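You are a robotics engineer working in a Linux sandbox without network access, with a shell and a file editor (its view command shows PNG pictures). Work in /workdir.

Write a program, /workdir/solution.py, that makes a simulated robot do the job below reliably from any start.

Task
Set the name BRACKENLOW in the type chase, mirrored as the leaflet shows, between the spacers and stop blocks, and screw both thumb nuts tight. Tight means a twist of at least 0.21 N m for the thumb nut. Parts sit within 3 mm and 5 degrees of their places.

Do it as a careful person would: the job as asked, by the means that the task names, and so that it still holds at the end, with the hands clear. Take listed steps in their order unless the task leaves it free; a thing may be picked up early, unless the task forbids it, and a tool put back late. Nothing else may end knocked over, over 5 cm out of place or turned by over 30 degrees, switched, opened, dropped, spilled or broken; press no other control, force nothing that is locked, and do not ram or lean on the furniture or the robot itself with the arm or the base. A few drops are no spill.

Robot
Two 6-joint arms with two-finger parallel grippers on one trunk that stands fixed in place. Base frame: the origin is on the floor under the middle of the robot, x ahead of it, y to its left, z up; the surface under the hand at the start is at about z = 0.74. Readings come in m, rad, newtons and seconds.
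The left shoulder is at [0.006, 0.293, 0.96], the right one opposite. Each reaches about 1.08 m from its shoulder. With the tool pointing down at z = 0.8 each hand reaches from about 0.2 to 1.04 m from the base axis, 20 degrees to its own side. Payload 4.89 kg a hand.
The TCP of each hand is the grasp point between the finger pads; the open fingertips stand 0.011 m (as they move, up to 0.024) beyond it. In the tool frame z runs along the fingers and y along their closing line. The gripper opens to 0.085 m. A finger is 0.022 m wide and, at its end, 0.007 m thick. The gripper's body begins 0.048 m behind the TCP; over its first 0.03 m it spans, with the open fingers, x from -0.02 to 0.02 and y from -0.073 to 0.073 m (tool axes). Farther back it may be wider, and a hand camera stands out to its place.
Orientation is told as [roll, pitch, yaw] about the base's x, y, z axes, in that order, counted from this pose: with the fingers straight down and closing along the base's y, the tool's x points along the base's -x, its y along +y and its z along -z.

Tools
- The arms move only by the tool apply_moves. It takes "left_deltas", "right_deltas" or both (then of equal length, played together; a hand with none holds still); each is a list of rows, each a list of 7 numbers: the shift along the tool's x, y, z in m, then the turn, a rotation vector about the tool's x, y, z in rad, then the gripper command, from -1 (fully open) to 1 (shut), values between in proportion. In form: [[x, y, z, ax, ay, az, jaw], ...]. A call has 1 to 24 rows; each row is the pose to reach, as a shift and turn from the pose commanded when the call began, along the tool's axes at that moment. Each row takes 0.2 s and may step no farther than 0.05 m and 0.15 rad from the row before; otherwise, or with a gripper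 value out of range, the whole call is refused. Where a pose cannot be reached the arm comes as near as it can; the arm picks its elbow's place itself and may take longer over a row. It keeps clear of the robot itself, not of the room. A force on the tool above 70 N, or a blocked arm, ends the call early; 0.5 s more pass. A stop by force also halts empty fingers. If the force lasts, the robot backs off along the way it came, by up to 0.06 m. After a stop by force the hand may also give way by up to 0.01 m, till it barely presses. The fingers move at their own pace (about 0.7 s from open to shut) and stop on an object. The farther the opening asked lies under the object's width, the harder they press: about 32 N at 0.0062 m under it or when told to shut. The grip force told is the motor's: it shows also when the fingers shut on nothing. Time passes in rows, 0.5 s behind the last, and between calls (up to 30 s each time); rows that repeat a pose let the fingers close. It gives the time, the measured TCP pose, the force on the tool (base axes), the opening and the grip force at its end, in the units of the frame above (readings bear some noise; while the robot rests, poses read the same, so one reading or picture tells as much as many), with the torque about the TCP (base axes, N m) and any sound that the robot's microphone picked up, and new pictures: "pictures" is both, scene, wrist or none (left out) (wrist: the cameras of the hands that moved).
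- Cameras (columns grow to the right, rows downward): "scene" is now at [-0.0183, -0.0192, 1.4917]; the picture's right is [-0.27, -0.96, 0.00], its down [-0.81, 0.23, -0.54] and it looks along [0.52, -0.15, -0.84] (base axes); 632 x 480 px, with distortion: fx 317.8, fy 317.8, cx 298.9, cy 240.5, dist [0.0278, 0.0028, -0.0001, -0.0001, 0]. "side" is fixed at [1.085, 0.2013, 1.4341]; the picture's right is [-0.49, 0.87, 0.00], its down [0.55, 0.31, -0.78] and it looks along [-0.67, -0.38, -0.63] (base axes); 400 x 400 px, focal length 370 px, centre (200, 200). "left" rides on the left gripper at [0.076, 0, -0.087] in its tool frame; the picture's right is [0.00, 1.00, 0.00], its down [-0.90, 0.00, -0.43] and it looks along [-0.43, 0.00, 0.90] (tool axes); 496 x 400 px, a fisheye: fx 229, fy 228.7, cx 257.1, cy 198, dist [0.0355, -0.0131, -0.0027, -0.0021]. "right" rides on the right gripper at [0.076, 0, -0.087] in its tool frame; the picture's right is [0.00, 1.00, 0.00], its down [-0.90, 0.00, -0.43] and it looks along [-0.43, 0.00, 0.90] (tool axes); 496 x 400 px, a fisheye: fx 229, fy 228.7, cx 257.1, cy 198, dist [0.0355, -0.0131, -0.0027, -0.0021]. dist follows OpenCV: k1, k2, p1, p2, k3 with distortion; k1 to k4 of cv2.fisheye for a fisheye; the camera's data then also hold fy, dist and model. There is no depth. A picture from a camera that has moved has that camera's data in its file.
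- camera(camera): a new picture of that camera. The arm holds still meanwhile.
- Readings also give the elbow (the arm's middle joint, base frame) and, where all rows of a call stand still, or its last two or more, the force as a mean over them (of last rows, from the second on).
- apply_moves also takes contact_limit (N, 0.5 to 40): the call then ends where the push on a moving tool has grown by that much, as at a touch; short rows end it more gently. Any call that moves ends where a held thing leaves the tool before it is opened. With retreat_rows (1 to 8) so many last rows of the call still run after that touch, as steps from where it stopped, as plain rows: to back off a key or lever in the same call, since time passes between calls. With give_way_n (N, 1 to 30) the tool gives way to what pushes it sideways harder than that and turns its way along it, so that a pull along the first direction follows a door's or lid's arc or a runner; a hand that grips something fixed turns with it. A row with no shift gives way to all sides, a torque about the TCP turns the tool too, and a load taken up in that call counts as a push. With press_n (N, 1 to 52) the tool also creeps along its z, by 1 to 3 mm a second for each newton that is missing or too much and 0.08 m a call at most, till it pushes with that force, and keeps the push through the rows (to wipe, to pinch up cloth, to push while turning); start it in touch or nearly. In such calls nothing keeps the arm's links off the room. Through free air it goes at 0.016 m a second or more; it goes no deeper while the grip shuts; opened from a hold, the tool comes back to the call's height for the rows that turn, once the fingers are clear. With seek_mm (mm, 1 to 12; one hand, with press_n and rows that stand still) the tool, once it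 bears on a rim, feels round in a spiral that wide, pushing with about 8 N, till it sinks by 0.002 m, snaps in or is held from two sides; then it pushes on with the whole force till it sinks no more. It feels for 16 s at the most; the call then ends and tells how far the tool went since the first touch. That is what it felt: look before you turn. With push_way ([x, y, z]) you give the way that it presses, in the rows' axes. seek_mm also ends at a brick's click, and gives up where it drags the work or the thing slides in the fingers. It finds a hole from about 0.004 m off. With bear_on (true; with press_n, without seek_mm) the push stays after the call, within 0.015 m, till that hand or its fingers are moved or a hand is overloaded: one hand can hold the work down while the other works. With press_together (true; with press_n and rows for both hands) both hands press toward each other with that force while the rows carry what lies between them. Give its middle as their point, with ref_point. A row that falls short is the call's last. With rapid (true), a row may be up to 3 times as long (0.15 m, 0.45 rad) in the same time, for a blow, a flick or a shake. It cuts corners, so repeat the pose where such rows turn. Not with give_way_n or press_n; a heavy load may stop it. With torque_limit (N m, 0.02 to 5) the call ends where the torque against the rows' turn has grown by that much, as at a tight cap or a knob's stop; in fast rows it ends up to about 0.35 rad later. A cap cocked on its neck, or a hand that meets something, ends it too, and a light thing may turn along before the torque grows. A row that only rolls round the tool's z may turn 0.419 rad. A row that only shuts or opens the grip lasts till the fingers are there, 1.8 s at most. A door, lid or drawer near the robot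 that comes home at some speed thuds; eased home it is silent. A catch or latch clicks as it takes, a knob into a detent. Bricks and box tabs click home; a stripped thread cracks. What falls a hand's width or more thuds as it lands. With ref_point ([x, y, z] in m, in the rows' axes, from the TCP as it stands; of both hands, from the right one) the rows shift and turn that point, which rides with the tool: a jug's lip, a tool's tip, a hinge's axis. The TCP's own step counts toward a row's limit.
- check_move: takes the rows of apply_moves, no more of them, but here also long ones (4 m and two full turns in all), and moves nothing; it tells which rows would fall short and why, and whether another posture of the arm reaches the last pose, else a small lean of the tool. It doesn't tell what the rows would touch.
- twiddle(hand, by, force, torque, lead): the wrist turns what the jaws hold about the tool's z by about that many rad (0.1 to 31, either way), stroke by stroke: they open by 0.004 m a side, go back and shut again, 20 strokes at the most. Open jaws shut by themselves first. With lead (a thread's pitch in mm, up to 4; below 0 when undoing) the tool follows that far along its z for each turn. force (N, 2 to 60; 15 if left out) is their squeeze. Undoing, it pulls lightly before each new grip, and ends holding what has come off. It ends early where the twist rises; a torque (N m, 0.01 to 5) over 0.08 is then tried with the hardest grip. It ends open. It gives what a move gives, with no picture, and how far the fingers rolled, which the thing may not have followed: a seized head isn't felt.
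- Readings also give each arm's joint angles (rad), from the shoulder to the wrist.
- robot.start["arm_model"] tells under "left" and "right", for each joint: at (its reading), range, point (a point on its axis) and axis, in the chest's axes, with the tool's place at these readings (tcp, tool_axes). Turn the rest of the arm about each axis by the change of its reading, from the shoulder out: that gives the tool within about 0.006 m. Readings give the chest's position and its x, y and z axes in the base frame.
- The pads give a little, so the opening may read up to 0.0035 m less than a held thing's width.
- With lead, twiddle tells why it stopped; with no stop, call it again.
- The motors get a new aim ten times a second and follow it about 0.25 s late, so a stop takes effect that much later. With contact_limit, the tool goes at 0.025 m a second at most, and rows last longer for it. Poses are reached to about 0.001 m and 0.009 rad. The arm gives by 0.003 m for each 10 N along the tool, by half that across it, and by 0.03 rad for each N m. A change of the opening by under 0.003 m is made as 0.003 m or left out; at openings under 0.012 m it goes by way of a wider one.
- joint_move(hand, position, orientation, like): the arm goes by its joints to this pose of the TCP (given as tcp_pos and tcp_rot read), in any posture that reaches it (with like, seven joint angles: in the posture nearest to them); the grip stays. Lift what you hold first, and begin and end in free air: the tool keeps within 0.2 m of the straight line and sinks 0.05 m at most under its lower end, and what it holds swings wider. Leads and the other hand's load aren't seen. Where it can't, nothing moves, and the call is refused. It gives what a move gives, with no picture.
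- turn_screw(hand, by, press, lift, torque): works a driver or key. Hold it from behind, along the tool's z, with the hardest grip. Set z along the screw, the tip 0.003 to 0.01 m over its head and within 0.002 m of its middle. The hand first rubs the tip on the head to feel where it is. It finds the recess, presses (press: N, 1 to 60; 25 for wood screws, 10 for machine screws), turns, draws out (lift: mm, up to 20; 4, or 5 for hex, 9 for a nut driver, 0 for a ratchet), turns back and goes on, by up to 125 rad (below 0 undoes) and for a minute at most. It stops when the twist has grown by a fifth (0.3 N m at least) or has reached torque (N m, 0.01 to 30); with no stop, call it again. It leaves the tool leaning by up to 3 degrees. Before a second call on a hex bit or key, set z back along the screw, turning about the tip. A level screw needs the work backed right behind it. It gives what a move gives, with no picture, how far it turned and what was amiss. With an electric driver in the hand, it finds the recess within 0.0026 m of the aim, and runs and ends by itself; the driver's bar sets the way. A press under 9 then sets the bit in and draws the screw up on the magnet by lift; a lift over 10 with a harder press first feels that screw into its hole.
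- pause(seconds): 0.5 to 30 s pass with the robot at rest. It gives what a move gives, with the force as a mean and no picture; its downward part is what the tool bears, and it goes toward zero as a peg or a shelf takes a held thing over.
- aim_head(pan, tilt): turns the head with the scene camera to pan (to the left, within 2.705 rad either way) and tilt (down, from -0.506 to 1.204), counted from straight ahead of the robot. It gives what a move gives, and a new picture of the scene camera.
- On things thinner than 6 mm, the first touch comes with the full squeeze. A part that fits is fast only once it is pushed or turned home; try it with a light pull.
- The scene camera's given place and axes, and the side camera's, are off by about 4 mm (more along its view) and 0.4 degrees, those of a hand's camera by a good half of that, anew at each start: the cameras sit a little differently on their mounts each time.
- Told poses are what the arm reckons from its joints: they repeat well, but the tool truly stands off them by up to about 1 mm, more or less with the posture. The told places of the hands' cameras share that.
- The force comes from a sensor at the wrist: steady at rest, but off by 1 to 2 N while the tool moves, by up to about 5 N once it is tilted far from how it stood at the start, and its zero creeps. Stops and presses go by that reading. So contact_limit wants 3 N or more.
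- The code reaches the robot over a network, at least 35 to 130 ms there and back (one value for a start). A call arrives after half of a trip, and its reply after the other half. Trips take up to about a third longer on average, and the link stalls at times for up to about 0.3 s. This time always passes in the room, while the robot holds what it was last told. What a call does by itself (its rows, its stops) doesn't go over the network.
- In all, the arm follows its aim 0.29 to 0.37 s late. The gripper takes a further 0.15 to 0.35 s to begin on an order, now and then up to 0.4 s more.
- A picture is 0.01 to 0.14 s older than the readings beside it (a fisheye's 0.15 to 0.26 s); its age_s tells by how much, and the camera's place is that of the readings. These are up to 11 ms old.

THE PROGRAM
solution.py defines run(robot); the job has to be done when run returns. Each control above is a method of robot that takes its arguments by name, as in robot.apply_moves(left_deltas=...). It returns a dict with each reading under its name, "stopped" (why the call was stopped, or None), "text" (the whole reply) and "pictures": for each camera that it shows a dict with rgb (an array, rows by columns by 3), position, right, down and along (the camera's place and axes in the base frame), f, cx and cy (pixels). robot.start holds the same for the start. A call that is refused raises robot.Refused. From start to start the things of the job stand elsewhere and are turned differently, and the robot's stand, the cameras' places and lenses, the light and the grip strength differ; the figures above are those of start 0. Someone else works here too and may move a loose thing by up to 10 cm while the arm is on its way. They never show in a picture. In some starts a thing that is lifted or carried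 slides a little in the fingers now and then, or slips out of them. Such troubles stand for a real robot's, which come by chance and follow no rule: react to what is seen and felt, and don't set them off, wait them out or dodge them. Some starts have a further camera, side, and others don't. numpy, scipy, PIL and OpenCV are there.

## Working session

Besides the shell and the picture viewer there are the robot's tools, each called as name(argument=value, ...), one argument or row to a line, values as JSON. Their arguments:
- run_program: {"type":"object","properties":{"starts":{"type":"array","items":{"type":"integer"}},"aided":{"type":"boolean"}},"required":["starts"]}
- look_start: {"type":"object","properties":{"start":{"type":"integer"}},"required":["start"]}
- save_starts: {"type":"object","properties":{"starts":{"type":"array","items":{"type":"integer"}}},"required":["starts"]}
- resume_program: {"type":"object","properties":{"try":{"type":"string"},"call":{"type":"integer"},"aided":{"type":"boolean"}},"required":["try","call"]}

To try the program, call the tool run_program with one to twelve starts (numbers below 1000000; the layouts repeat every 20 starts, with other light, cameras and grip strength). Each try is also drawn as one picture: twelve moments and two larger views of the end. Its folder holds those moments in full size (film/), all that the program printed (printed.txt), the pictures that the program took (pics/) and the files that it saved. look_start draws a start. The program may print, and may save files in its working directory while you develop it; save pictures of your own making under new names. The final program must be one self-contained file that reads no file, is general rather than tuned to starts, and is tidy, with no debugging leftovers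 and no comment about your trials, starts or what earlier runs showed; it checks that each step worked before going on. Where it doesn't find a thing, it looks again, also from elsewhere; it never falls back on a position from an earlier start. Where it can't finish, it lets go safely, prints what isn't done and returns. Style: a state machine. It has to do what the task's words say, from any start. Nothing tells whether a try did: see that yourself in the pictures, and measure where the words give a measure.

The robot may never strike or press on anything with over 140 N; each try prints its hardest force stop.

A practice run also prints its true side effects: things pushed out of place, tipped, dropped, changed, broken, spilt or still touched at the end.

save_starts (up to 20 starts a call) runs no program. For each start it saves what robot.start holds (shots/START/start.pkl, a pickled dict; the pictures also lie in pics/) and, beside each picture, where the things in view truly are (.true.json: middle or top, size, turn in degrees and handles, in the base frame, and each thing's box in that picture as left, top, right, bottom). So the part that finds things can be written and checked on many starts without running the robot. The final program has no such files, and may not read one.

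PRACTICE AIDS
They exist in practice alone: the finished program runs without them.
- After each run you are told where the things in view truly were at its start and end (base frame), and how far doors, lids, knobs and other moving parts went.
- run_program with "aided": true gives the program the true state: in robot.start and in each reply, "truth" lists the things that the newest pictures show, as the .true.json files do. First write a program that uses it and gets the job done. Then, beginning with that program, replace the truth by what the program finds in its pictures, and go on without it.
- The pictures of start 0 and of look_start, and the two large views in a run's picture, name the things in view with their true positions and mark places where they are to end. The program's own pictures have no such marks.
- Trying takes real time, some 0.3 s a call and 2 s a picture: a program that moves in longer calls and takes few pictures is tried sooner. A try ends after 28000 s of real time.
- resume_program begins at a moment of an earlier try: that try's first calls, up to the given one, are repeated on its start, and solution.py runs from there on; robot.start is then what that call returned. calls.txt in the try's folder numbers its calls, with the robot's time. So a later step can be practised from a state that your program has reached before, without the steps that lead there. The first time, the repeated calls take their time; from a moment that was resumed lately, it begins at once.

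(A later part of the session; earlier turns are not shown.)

```bash
cd /workdir && ls && cat build.sh && wc -l src/*.py && cat src/p4_hand.py
```

```text
__pycache__
build.sh
dev
pics
runs
shots
solution.py
src
src_v1
start0
truth.py
v
#!/bin/bash
cd /workdir
cat src/p[0-9]*.py > solution.py
if [ "$1" = dev ]; then cat src/dev_log.py >> solution.py; fi
python -m py_compile solution.py && wc -l solution.py
   32 src/dev_log.py
   78 src/p0_head.py
   74 src/p1_geom.py
  106 src/p2_view.py
  116 src/p30_model.py
  239 src/p35_find.py
  174 src/p37_hunt.py
  222 src/p4_hand.py
  188 src/p5_plan.py
  508 src/p6_job.py
 1737 total


# ---------------------------------------------------------------- arms

FULL_OPENING = 85 * MM
FINGER_WIDTH, FINGERTIP = 22 * MM, 24 * MM
HOVER = 90 * MM
WRIST_OFFSET, WRIST_RANGE = 0.134, 2.98
NEAREST, FARTHEST, CLEAR_OF_TRUNK = 0.282, 0.89, 0.27
POINTING_DOWN = np.diag([-1.0, 1.0, -1.0, 1.0])
CAMERA_MOUNT = np.array([[0, -0.9031, -0.4295, 0.0755], [1, 0, 0, 0],
                         [0, -0.4295, 0.9031, -0.0872], [0, 0, 0, 1]])

# Sections through fingers, gripper and wrist: distance from the tips, half width, thickness.
PROFILE = np.array([[0, 11, 8], [20, 11, 20], [38, 14, 24], [55, 20, 40], [72, 20, 50],
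                    [102, 40, 40], [230, 50, 50], [315, 130, 130]]) * MM


class Trouble(Exception):
    """A step did not go as planned."""


def tool_pose(position, yaw, lean=0.0):
    """The tool pointing down, turned by yaw and leant about its closing line."""
    return nudged(pose(position, yaw) @ POINTING_DOWN, [0, 0, 0, 0, lean, 0])


def gripper_points(width, opening):
    """Points in the tool's frame of all that the hand fills as it closes on a width."""
    points = [plane_grid(pose([0.07, 0, -0.07]), 0.03, 0.025, 0.005).reshape(-1, 3)]
    for back in np.r_[0:45:3, 45:120:8, 120:316:15] * MM:
        half, thickness = (np.interp(back, PROFILE[:, 0], PROFILE[:, k]) for k in (1, 2))
        ys = np.linspace(width / 2 if back < 45 * MM else 0, opening / 2 + thickness, 8)
        grid = np.meshgrid(np.linspace(-half, half, 12), np.r_[ys, -ys], FINGERTIP - back)
        points.append(np.stack(grid, -1).reshape(-1, 3))
    return np.concatenate(points)


class Hand:
    """One arm with its gripper and camera."""

    def __init__(self, robot, side):
        self.robot, self.side = robot, side
        self.inward = 1 if side == "right" else -1
        chest = np.array(robot.start["chest position"])
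        self.shoulder = chest + robot.start["arm_model"][side]["point"][0]
        self.other_shoulder = self.shoulder * [1, -1, 1]
        self.mount, self.mat_height = CAMERA_MOUNT, TABLE_HEIGHT
        self.calibrated = False
        self.least_y = -np.inf
        self.jaw, self.holding = -1.0, False
        self.read(robot.start)
        self.adopt_measured_pose()

    def read(self, reply):
        self.position = reply[self.side + "_tcp_pos"] - np.array([0, 0, self.mat_height])
        self.tool = pose(self.position)
        self.tool[:3, :3] = Rotation.from_euler("xyz", reply[self.side + "_tcp_rot"]).as_matrix()
        self.tool = self.tool @ POINTING_DOWN
        self.force = np.array(reply[self.side + "_ft_force"])
        self.torque = np.array(reply[self.side + "_wrist_torque"])
        self.opening = reply[self.side + "_grip_width"]
        self.joints = reply[self.side + "_joint angles"]
        return reply

    def adopt_measured_pose(self):
        """Takes the measured pose as the commanded one, as the robot does after feeling."""
        self.aim = self.tool.copy()
        rough = self.inward * (self.joints[0] - self.joints[-1])
        self.yaw = rough + wrap(yaw_of(self.tool[:3, [1]]) - np.pi / 2 - rough)
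        self.lean = float(np.arctan2(self.tool[2, 0], -self.tool[2, 2]))

    def reaches(self, point):
        return NEAREST < distance(point, self.shoulder) < FARTHEST

    def within_reach(self, point):
        """The nearest level place to a point that the hand can get to."""
        arm = np.array(point[:2]) - self.shoulder[:2]
        radius = np.linalg.norm(arm)
        return self.shoulder[:2] + arm * np.clip(radius, NEAREST + MM, FARTHEST - MM) / radius

    def heading(self, point):
        """The tool's yaw over a point with the wrist in the middle of its range."""
        radius = max(distance(point, self.shoulder), WRIST_OFFSET)
        bearing = np.arctan2(point[1] - self.shoulder[1], point[0] - self.shoulder[0])
        return float(bearing - self.inward * np.arcsin(WRIST_OFFSET / radius))

    def wrist_yaw(self, point, yaw):
        """The yaw plus the whole turns with which the wrist gets there, or None."""
        turn = wrap(yaw - self.heading(point))
        return self.heading(point) + turn if abs(turn) < WRIST_RANGE else None

    def rows(self, poses):
        steps = relative(self.aim, np.array(poses))
        turns = Rotation.from_matrix(steps[:, :3, :3]).as_rotvec()
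        return [[*map(float, step[:3, 3]), *map(float, turn), self.jaw]
                for step, turn in zip(steps, turns)]

    def path(self, position, yaw, lean, step):
        start = np.array([*self.aim[:3, 3], self.yaw, self.lean])
        change = np.array([*position, yaw, lean]) - start
        count = np.ceil(max(np.linalg.norm(change[:3]) / step, np.hypot(*change[3:]) / 0.13, 1))
        path = [start + change * (k + 1) / count for k in range(int(count))]
        for row in path[:-1] if distance(position, start) > 0.02 else []:
            row[:2] = self.within_reach(row)
        return path

    def can_go(self, position, yaw, lean):
        """Asks the robot whether the arm gets over a pose and then down to it."""
        over = self.path([*position[:2], self.aim[2, 3]], yaw, lean, 0.035)[::-3][::-1]
        rows = self.rows([tool_pose(row[:3], *row[3:]) for row in [*over, [*position, yaw, lean]]])
        return "fall short" not in self.robot.check_move(**{self.side + "_deltas": rows})["text"]

    def play(self, poses, **options):
        reply = self.read(self.robot.apply_moves(**{self.side + "_deltas": self.rows(poses)},
                                                 **options))
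        if self.holding and (self.opening < 8 * MM or "left the tool" in (reply["stopped"] or "")):
            self.holding = False
            self.adopt_measured_pose()
            raise Trouble(f"the part has slipped out of the {self.side} hand")
        return reply

    def move(self, position=None, yaw=None, lean=None, step=0.035, rest=0, **options):
        """Goes along a straight line; a stop leaves the aim where the tool got."""
        position = self.aim[:3, 3] if position is None else position
        path = self.path(position, self.yaw if yaw is None else yaw,
                         self.lean if lean is None else lean, step)
        while path:
            leg, path = path[:20], path[20:]
            poses = [tool_pose(row[:3], *row[3:]) for row in leg]
            allowed = 4 * MM + 0.02 * np.linalg.norm(leg[-1][:3] - self.aim[:3, 3])
            if path:
                reply = self.play(poses, **{**options, "pictures": "none"})
            else:
                reply = self.play(poses + poses[-1:] * rest, **options)
            if reply["stopped"] or np.linalg.norm(self.position - leg[-1][:3]) > allowed:
                self.adopt_measured_pose()
                return {**reply, "stopped": reply["stopped"] or "the arm fell short"}
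            self.aim, (self.yaw, self.lean) = poses[-1], leg[-1][3:]
            if np.linalg.norm(self.force) < 3:
                lag = np.clip(0.75 * (self.aim[:3, 3] - self.position), -MM, MM)
                self.aim[:3, 3] = self.position + lag
        return reply

    def go(self, *where, **options):
        """A move through free air, which nothing should stop."""
        reply = self.move(*where, **options)
        if reply["stopped"]:
            raise Trouble(f"the {self.side} hand's move ended early: {reply['stopped']}")
        return reply

    def rise(self, height):
        """Goes straight up if it is lower than a height, then points straight down."""
        if self.aim[2, 3] < height - MM:
            self.go([*self.aim[:2, 3], height], step=0.015)
        if abs(self.lean) > 0.05:
            self.go(lean=0.0)

    def look(self, *where, **options):
        reply = self.go(*where, rest=3, pictures="wrist", **options)
        return View(reply["pictures"][self.side], self)

    def look_down(self, spot, yaw, height=HOVER, step=0.035):
        """Takes a picture with the camera as nearly over a spot as the arm allows."""
        place = spot[:2] + CAMERA_MOUNT[0, 3] * direction(yaw)
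        place = self.within_reach(np.maximum(place, [CLEAR_OF_TRUNK, self.least_y]))
        turn = np.clip(wrap(yaw - self.heading(place)), -WRIST_RANGE, WRIST_RANGE)
        return self.look([*place, height], self.heading(place) + turn, 0.0, step=step)

    def look_round(self, spot):
        """Takes pictures of a spot from six sides and from above."""
        views = []
        for turn, sides in ((-1.05, (1, -1)), (0, (-1, 0, 1)), (1.05, (1, -1))):
            yaw = self.heading(spot) + turn
            views += [self.look_down(spot[:2] + 0.11 * side * direction(yaw + np.pi / 2), yaw)
                      for side in sides]
        return views

    def lower(self, height, step=1.5 * MM, limit=4):
        """Goes straight down to a height; tells whether it got there without a touch."""
        return not self.move([*self.aim[:2, 3], height], step=step, contact_limit=limit)["stopped"]

    def feel_mat(self, spot):
        """Learns the mat's height with the fingertips."""
        self.grip(20 * MM)
        self.go([*spot, HOVER], self.heading(spot), 0.0)
        if not self.lower(FINGERTIP + 10 * MM, 5 * MM) or self.lower(FINGERTIP - 20 * MM):
            raise Trouble("the mat is not where it should be felt")
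        self.press(2)
        error = self.position[2] - FINGERTIP
        self.rise(HOVER)
        self.grip(FULL_OPENING)
        self.mat_height += error
        self.aim[2, 3] -= error

    def grip(self, opening):
        """Moves the fingers to an opening; zero shuts them with full force."""
        self.jaw, self.holding = float(np.clip(1 - 2 * opening / FULL_OPENING, -1, 1)), False
        self.play([self.aim])
        self.holding = opening == 0 and self.opening > 8 * MM

    def twiddle(self, by, **options):
        reply = self.read(self.robot.twiddle(hand=self.side, by=by, force=20, **options))
        self.adopt_measured_pose()
        self.jaw, self.holding = 1 - 2 * self.opening / FULL_OPENING, False
        return reply

    def twist(self, torque):
        """Turns what is between the fingers in small steps; tells whether it resists that hard."""
        idle = self.torque[2]
        self.grip(0)
        for _ in range(12):
            self.go(yaw=self.yaw - 0.01, rest=2)
            debug('twist', self.torque[2] - idle, relative(self.aim, self.tool))
            if self.torque[2] - idle > torque:
                return True
        return False

    def press(self, force, rows=3, **options):
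        reply = self.play([self.aim] * rows, press_n=force, **options)
        self.adopt_measured_pose()
        return reply
```

```bash
cd /workdir && cat src/p0_head.py src/p1_geom.py src/p5_plan.py
```

```text
"""Set the name BRACKENLOW in the type chase and screw both thumb nuts tight.

The hand cameras find the parts by fitting models of them to the pictures.  A state
machine then fetches one part at a time in the leaflet's order, feels it into its
place and checks the result before it goes on.

Lengths are in metres and angles in radians.  Poses are 4 x 4 matrices in the base
frame, but with heights counted from the mat.
"""
import copy
import itertools
from collections import Counter
from dataclasses import dataclass

import cv2
import numpy as np
from scipy.optimize import least_squares
from scipy.spatial.transform import Rotation

MM = 0.001
NAME = "BRACKENLOW"
TABLE_HEIGHT = 0.74
MAT_HALF = np.array([235, 170]) * MM

# The leaflet leans back from just beyond the mat's right-hand edge.
LEAFLET_GAP, LEAFLET_SLOPE, LEAFLET_TOP = 15 * MM, 1.73, 270 * MM

# Parts: length along the line, depth across it, and height.
DEPTH = 25 * MM
TYPE_HEIGHT = 23.3 * MM
SHOULDER_HEIGHT = 21.8 * MM
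LETTER_WIDTHS = dict(zip(NAME, (18.9, 19.9, 21.6, 18.1, 20.8, 16.8, 22.5, 15.5, 23.5, 27.9)))
SIZES = {letter: np.array([width * MM, DEPTH, TYPE_HEIGHT])
         for letter, width in LETTER_WIDTHS.items()}
SIZES["spacer"] = np.array([12.0, 25.0, 19.7]) * MM
SIZES["block"] = np.array([32.0, 25.0, 24.0]) * MM
SIZES["nut"] = np.array([28.0, 28.0, 15.0]) * MM
HOLE_RADII = {"block": 4.5 * MM, "nut": 4.0 * MM}
HUB_RADIUS, HUB_HEIGHT = 8 * MM, 5 * MM

# The chase's frame lies on the mat under its middle.  Its x runs from the B to the W,
# and the handle is on its -y side.
CHASE_LENGTH, CHASE_WIDTH = 315 * MM, 56 * MM
RIM, FLOOR = 18 * MM, 8 * MM
POCKET_LENGTH, POCKET_WIDTH = 299 * MM, 26 * MM
STUD_X, STUD_TOP = 133 * MM, 45 * MM
SHAFT_Y, SHAFT_LENGTH, SHAFT_WIDTH = -41 * MM, 28 * MM, 12 * MM
HANDLE_Y, HANDLE_LENGTH, HANDLE_WIDTH = -94 * MM, 80 * MM, 22 * MM

# Outlines of the mirrored glyphs in tenths of a millimetre; holes follow a slash.
GLYPHS = {
    "B": "-20,103 -46,96 -63,83 -70,67 -72,38 -50,6 -77,-17 -82,-42 -77,-70 -63,-88 -44,-99 "
         "-19,-104 77,-103 82,-100 81,95 77,104 / -19,-13 37,-13 41,-19 41,-70 -25,-69 -40,-54 "
         "-41,-33 -33,-21 / 37,70 41,62 41,22 -2,21 -22,24 -31,37 -29,60 -15,70",
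    "R": "-34,103 -56,92 -72,77 -81,57 -79,21 -68,0 -48,-14 -42,-21 -85,-96 -87,-104 -44,-104 "
         "-5,-33 2,-25 41,-26 43,-89 44,-104 78,-105 85,-99 84,102 75,104 / -14,69 40,67 42,46 "
         "41,10 9,10 -27,13 -40,31 -38,54 -25,66",
    "A": "-22,103 -93,-99 -90,-102 -53,-104 -36,-56 -32,-51 25,-52 37,-52 57,-104 93,-104 "
         "93,-89 68,-23 66,-11 43,53 29,99 18,105 / 2,66 28,-16 -23,-16 -24,-13",
    "C": "-20,104 -53,89 -70,66 -76,51 -61,40 -47,38 -25,66 -4,70 18,64 33,44 40,21 41,-18 "
         "29,-52 11,-66 -10,-70 -31,-60 -47,-33 -70,-40 -78,-51 -65,-76 -45,-94 -22,-103 "
         "3,-104 39,-94 63,-67 74,-32 77,12 72,43 61,71 43,90 18,102",
    "K": "-80,105 -76,91 -15,25 -8,12 -91,-99 -81,-105 -43,-102 14,-22 26,-13 46,-29 46,-103 "
         "75,-105 87,-102 88,-73 89,102 64,104 47,102 46,32 42,18 -38,104",
    "E": "-60,103 -65,95 -64,75 -59,70 29,68 34,65 33,24 29,18 -53,18 -57,12 -57,-8 -52,-16 "
         "29,-16 32,-22 33,-64 28,-68 10,-69 -66,-69 -71,-75 -70,-102 -53,-104 69,-104 71,-86 "
         "71,100 64,103",
    "N": "40,102 -50,-43 -55,-38 -55,97 -63,104 -100,102 -100,-69 -98,-106 -61,-62 42,39 56,50 "
         "57,-99 61,-103 100,-104 100,-29 98,99 95,104",
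    "L": "35,105 27,100 27,-64 21,-68 -59,-70 -65,-74 -65,-104 59,-104 65,-99 65,71 64,102",
    "O": "-13,105 -44,97 -64,87 -83,69 -99,38 -106,-12 -91,-56 -71,-81 -46,-96 -24,-103 "
         "11,-105 55,-94 87,-67 101,-33 104,-9 102,26 94,55 70,84 34,101 / -8,69 15,68 35,59 "
         "49,44 58,27 59,-11 52,-38 36,-58 18,-68 -9,-70 -28,-64 -47,-47 -57,-22 -57,18 -48,45 "
         "-30,62",
    "W": "95,105 86,101 57,-45 53,-41 22,100 15,104 -22,103 -53,-47 -60,-26 -85,99 -90,103 "
         "-118,103 -125,99 -86,-71 -77,-105 -35,-105 -29,-101 0,45 8,21 33,-104 65,-105 "
         "82,-101 125,94 124,103",
}


# ---------------------------------------------------------------- geometry

def pose(position=(0, 0, 0), yaw=0.0):
    matrix = np.eye(4)
    matrix[:3, :3] = Rotation.from_rotvec([0, 0, yaw]).as_matrix()
    matrix[:3, 3] = position
    return matrix


def nudged(base, steps):
    """The pose shifted and turned in its own axes by each (x, y, z, rx, ry, rz)."""
    steps = np.asarray(steps, float)
    moves = np.zeros(steps.shape[:-1] + (4, 4))
    moves[..., :3, :3] = Rotation.from_rotvec(steps[..., 3:]).as_matrix()
    moves[..., :3, 3] = steps[..., :3]
    moves[..., 3, 3] = 1
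    return base @ moves


def transform(poses, points):
    """Points given in the frame of each pose, in that pose's parent frame."""
    return np.asarray(points) @ np.swapaxes(poses[..., :3, :3], -1, -2) + (
        poses[:3, 3] if poses.ndim == 2 else poses[:, None, :3, 3])


def relative(frame, other):
    return np.linalg.inv(frame) @ other


def yaw_of(matrix):
    return float(np.arctan2(matrix[1, 0], matrix[0, 0]))


def wrap(angle, period=2 * np.pi):
    return (angle + period / 2) % period - period / 2


def distance(a, b):
    """Level distance between two points."""
    return float(np.hypot(a[0] - b[0], a[1] - b[1]))


def direction(yaw):
    return np.array([np.cos(yaw), np.sin(yaw)])


def rectangle(length, width):
    return np.array([[1, -1], [1, 1], [-1, 1], [-1, -1]]) * [length / 2, width / 2]


def circle(radius, count):
    return radius * direction(np.arange(count) * 2 * np.pi / count).T


def laid_out(frame, outline):
    """A level outline given in a frame, in that frame's parent."""
    return outline @ frame[:2, :2].T + frame[:2, 3]


def best_pose(score, start, spans, steps, rounds=4):
    """Maximises score(poses) on a grid round the start, then on ever finer ones."""
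    steps = np.array(steps, float)
    counts = [int(round(span / step)) if step else 0 for span, step in zip(spans, steps)]
    best, value = start, -1.0
    for _ in range(2 * rounds + 1):
        grid = np.array(list(itertools.product(*[range(-n, n + 1) for n in counts]))) * steps
        poses = nudged(best, grid)
        values = np.concatenate([score(poses[i:i + 600]) for i in range(0, len(poses), 600)])
        best, value = poses[values.argmax()], float(values.max())
        counts = [1 if step else 0 for step in steps]
        steps *= 0.65
    return best, value


# ---------------------------------------------------------------- planning

TIP_HEIGHT, NUT_TIP_HEIGHT, SHALLOW_GRIP = 12.5 * MM, 4 * MM, 5.5 * MM
FINGER_MARGIN = 1.5 * MM
ROOM_FOR_LAST = 1.0 * MM
LEAN_RANGE = (-0.5, 1.0)


@dataclass(eq=False)
class Slot:
    """A place at x along the chase; seat is the pose in which its part was last seen there."""

    kind: str
    x: float
    seat: np.ndarray = None

    @property
    def on_stud(self):
        return self.kind in HOLE_RADII

    def pose(self, x=None):
        bottom = FLOOR + (SIZES["block"][2] if self.kind == "nut" else 0)
        return pose([self.x if x is None else x, 0, bottom + SIZES[self.kind][2] / 2],
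                    np.pi * (self.kind in NAME))

    def takes(self, kind, seen):
        """Whether a part seen in the chase's frame sits here; a nut may still be screwed up."""
        offset = relative(self.pose(), seen)
        ends = offset[0, 0] if kind in NAME.replace("O", "") else abs(offset[0, 0])
        if kind == "nut":
            return kind == self.kind and offset[2, 2] > 0.97 and np.hypot(*offset[:2, 3]) < 2.5 * MM
        return (kind == self.kind and min(ends, offset[2, 2]) > 0.99
                and np.linalg.norm(offset[:3, 3]) < 2.5 * MM)

    def face(self, side):
        return self.seat[0, 3] + side * SIZES[self.kind][0] / 2


def lay_out_line():
    """The slots from the W's end to the B's, with the slack shared evenly."""
    kinds = ["block", "spacer", *NAME[::-1], "spacer", "block"]
    lengths = np.array([SIZES[kind][0] for kind in kinds])
    pitches = (lengths[1:] + lengths[:-1]) / 2
    pitches += (2 * STUD_X - pitches.sum()) / len(pitches)
    return [Slot(kind, STUD_X - x) for kind, x in zip(kinds, np.r_[0, pitches.cumsum()])]


@dataclass
class Fitting:
    """How a part goes into its slot: lowered at entry, then slid along to home."""

    entry: float
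    home: float
    finger_shift: float
    tip_height: float
    snug: bool = False


@dataclass
class Grasp:
    """Where a hand takes a part; unless direct, it serves to set it aside at rest_lean."""

    hand: Hand
    position: np.ndarray
    yaw: float
    width: float
    cost: float
    direct: bool
    lean: float = 0.0
    rest_lean: float = 0.0
    opening: float = FULL_OPENING


def plan_fitting(line, slot):
    """Keeps the fingers clear of the slot's neighbours, or above them where it is snug."""
    if slot.on_stud:
        return Fitting(slot.x, slot.x, 0.0, NUT_TIP_HEIGHT if slot.kind == "nut" else TIP_HEIGHT)
    index = line.index(slot)
    length, _, height = SIZES[slot.kind]
    upper = line[index - 1].face(-1)
    lower = next(other for other in line[index + 1:] if other.seat is not None).face(1)
    overhang = max(FINGER_WIDTH / 2 + FINGER_MARGIN - length / 2, 0)
    if upper - lower - length < 10 * MM:
        middle = (upper + lower) / 2
        return Fitting(middle, middle, overhang, height - SHALLOW_GRIP, snug=True)
    home = slot.x + ROOM_FOR_LAST * index / (len(line) - 3)
    return Fitting(min(home, upper - length / 2) - 3 * MM, home, -overhang, TIP_HEIGHT)


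def strain(hand, position, yaw):
    """How far the wrist must turn for a pose; infinite where the hand cannot take it."""
    wrist = hand.wrist_yaw(position, yaw)
    camera = position[:2] - CAMERA_MOUNT[0, 3] * direction(yaw)
    if wrist is None or not hand.reaches(position) or distance(camera, hand.other_shoulder) < 0.17:
        return np.inf
    return abs(wrist - hand.heading(position))


def direct_grasps(hand, part, goal, fitting):
    """Grasps from which an upright part can go straight to its goal."""
    height = part.bottom + fitting.tip_height + FINGERTIP
    if part.kind == "nut":
        for yaw in hand.heading(part.position) + np.arange(-6, 6) * np.pi / 6:
            cost = strain(hand, part.position, yaw) + (0 if hand.reaches(goal[:, 3]) else np.inf)
            yield Grasp(hand, np.array([*part.position[:2], height]), yaw, SIZES["nut"][0], cost, True)
        return
    line_yaw = yaw_of(goal) - np.pi * (part.kind in NAME)
    there = goal[:2, 3] + fitting.finger_shift * direction(line_yaw)
    flips = (0,) if part.kind in NAME else (0, np.pi)
    for flip, turn in itertools.product(flips, (0, np.pi)):
        along = yaw_of(part.pose) + flip + line_yaw - yaw_of(goal)
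        here = part.position[:2] + fitting.finger_shift * direction(along)
        cost = 0.3 * strain(hand, here, along + turn) + strain(hand, there, line_yaw + turn)
        yield Grasp(hand, np.array([*here, height]), along + turn, DEPTH, cost, True)


def plan_roll(part, axis, yaw, lean):
    """For a part held across one of its axes: the lean at which it comes down flat and
    most nearly upright, and the quarter turns that it then still needs."""
    up = part.pose[:3, 0 if axis == 2 else 2]
    tipped = np.arctan2(-up[:2] @ direction(yaw), up[2])
    options = []
    for quarters in range(-2, 3):
        wanted = lean + tipped - quarters * np.pi / 2
        rest_lean = float(np.clip(wanted, *LEAN_RANGE))
        left = abs(quarters) % 2 if part.kind in ("block", "spacer") else abs(quarters)
        if abs(wanted - rest_lean) < 0.3:
            options.append((1 if axis == 2 else left, abs(rest_lean), rest_lean))
    left, _, rest_lean = min(options)
    return rest_lean, left


def side_grasps(hand, part):
    """Grasps for setting a part aside; those that right it, and deep, centred ones are cheap."""
    for axis, sign, lean in itertools.product(range(3), (1, -1), (0.0, LEAN_RANGE[0])):
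        closing = sign * part.pose[:3, axis]
        if abs(closing[2]) > 0.6:
            continue
        yaw = np.arctan2(closing[1], closing[0]) - np.pi / 2
        width = part.extent([*direction(yaw + np.pi / 2), 0])
        rest_lean, left = plan_roll(part, axis, yaw, lean)
        tool = tool_pose(part.position, yaw, lean)
        for shift, bite in itertools.product(np.arange(-3, 4) * 3 * MM, (13, 10, 7, 4.5)):
            position = transform(tool, [shift, 0, bite * MM - part.half_height - FINGERTIP])
            cost = (20 * left + 10 * abs(closing[2]) + 4 * abs(lean) + abs(rest_lean) + 30 / bite
                    + abs(shift) / (3 * MM) + 0.3 * strain(hand, position, yaw))
            yield Grasp(hand, position, yaw, width, cost, False, lean, rest_lean)


def roomy_grasps(grasps, relief):
    """Yields the grasps with room for the hand, the cheapest first, opened as wide as may be."""
    for grasp in sorted(grasps, key=lambda grasp: grasp.cost):
        tool = tool_pose(grasp.position, grasp.yaw, grasp.lean)
        for play in (5 * MM, 3.5 * MM, 2 * MM) if np.isfinite(grasp.cost) else ():
            grasp.opening = grasp.width + 2 * play
            if relief.clears(transform(tool, gripper_points(grasp.width, grasp.opening))):
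                grasp.yaw = grasp.hand.wrist_yaw(grasp.position, grasp.yaw)
                yield grasp
                break


def squeezed(held):
    """A part's pose in the tool's frame once the fingers have centred and squared it."""
    closing = held[:3, np.abs(held[1, :3]).argmax()]
    turn = Rotation.from_rotvec(np.cross(closing, [0, np.sign(closing[1]), 0]))
    result = pose(held[:3, 3] * [1, 0, 1])
    result[:3, :3] = turn.as_matrix() @ held[:3, :3]
    return result


def resting_poses(grasp, kind, held, relief, hands):
    """Yields tool places and yaws that bring a held part down on a free spot of the mat.

    A leaning hand keeps its body away from the leaflet.  An upright one ends an eighth of
    a turn off its heading, so that the wrist can take the part again from every side.
    """
    hand, lean = grasp.hand, grasp.rest_lean
    points = gripper_points(grasp.width, grasp.width + 8 * MM)
    for spot in relief.free_spots(hands, hand.position):
        wanted = np.copysign(np.pi / 2, lean) if abs(lean) > 0.3 else hand.heading(spot) + np.pi / 4
        for yaw in wanted + np.array([0, -0.35, 0.35]):
            tool = tool_pose([0, 0, 0], yaw, lean)
            part, hull = Part(kind, tool @ held), transform(tool, points)
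            position = np.array([*(spot - part.position[:2]), -min(part.bottom, hull[:, 2].min())])
            if np.isfinite(strain(hand, position, yaw)) and relief.clears(hull + position + [0, 0, 3 * MM]):
                yield position, hand.wrist_yaw(position, yaw)
```

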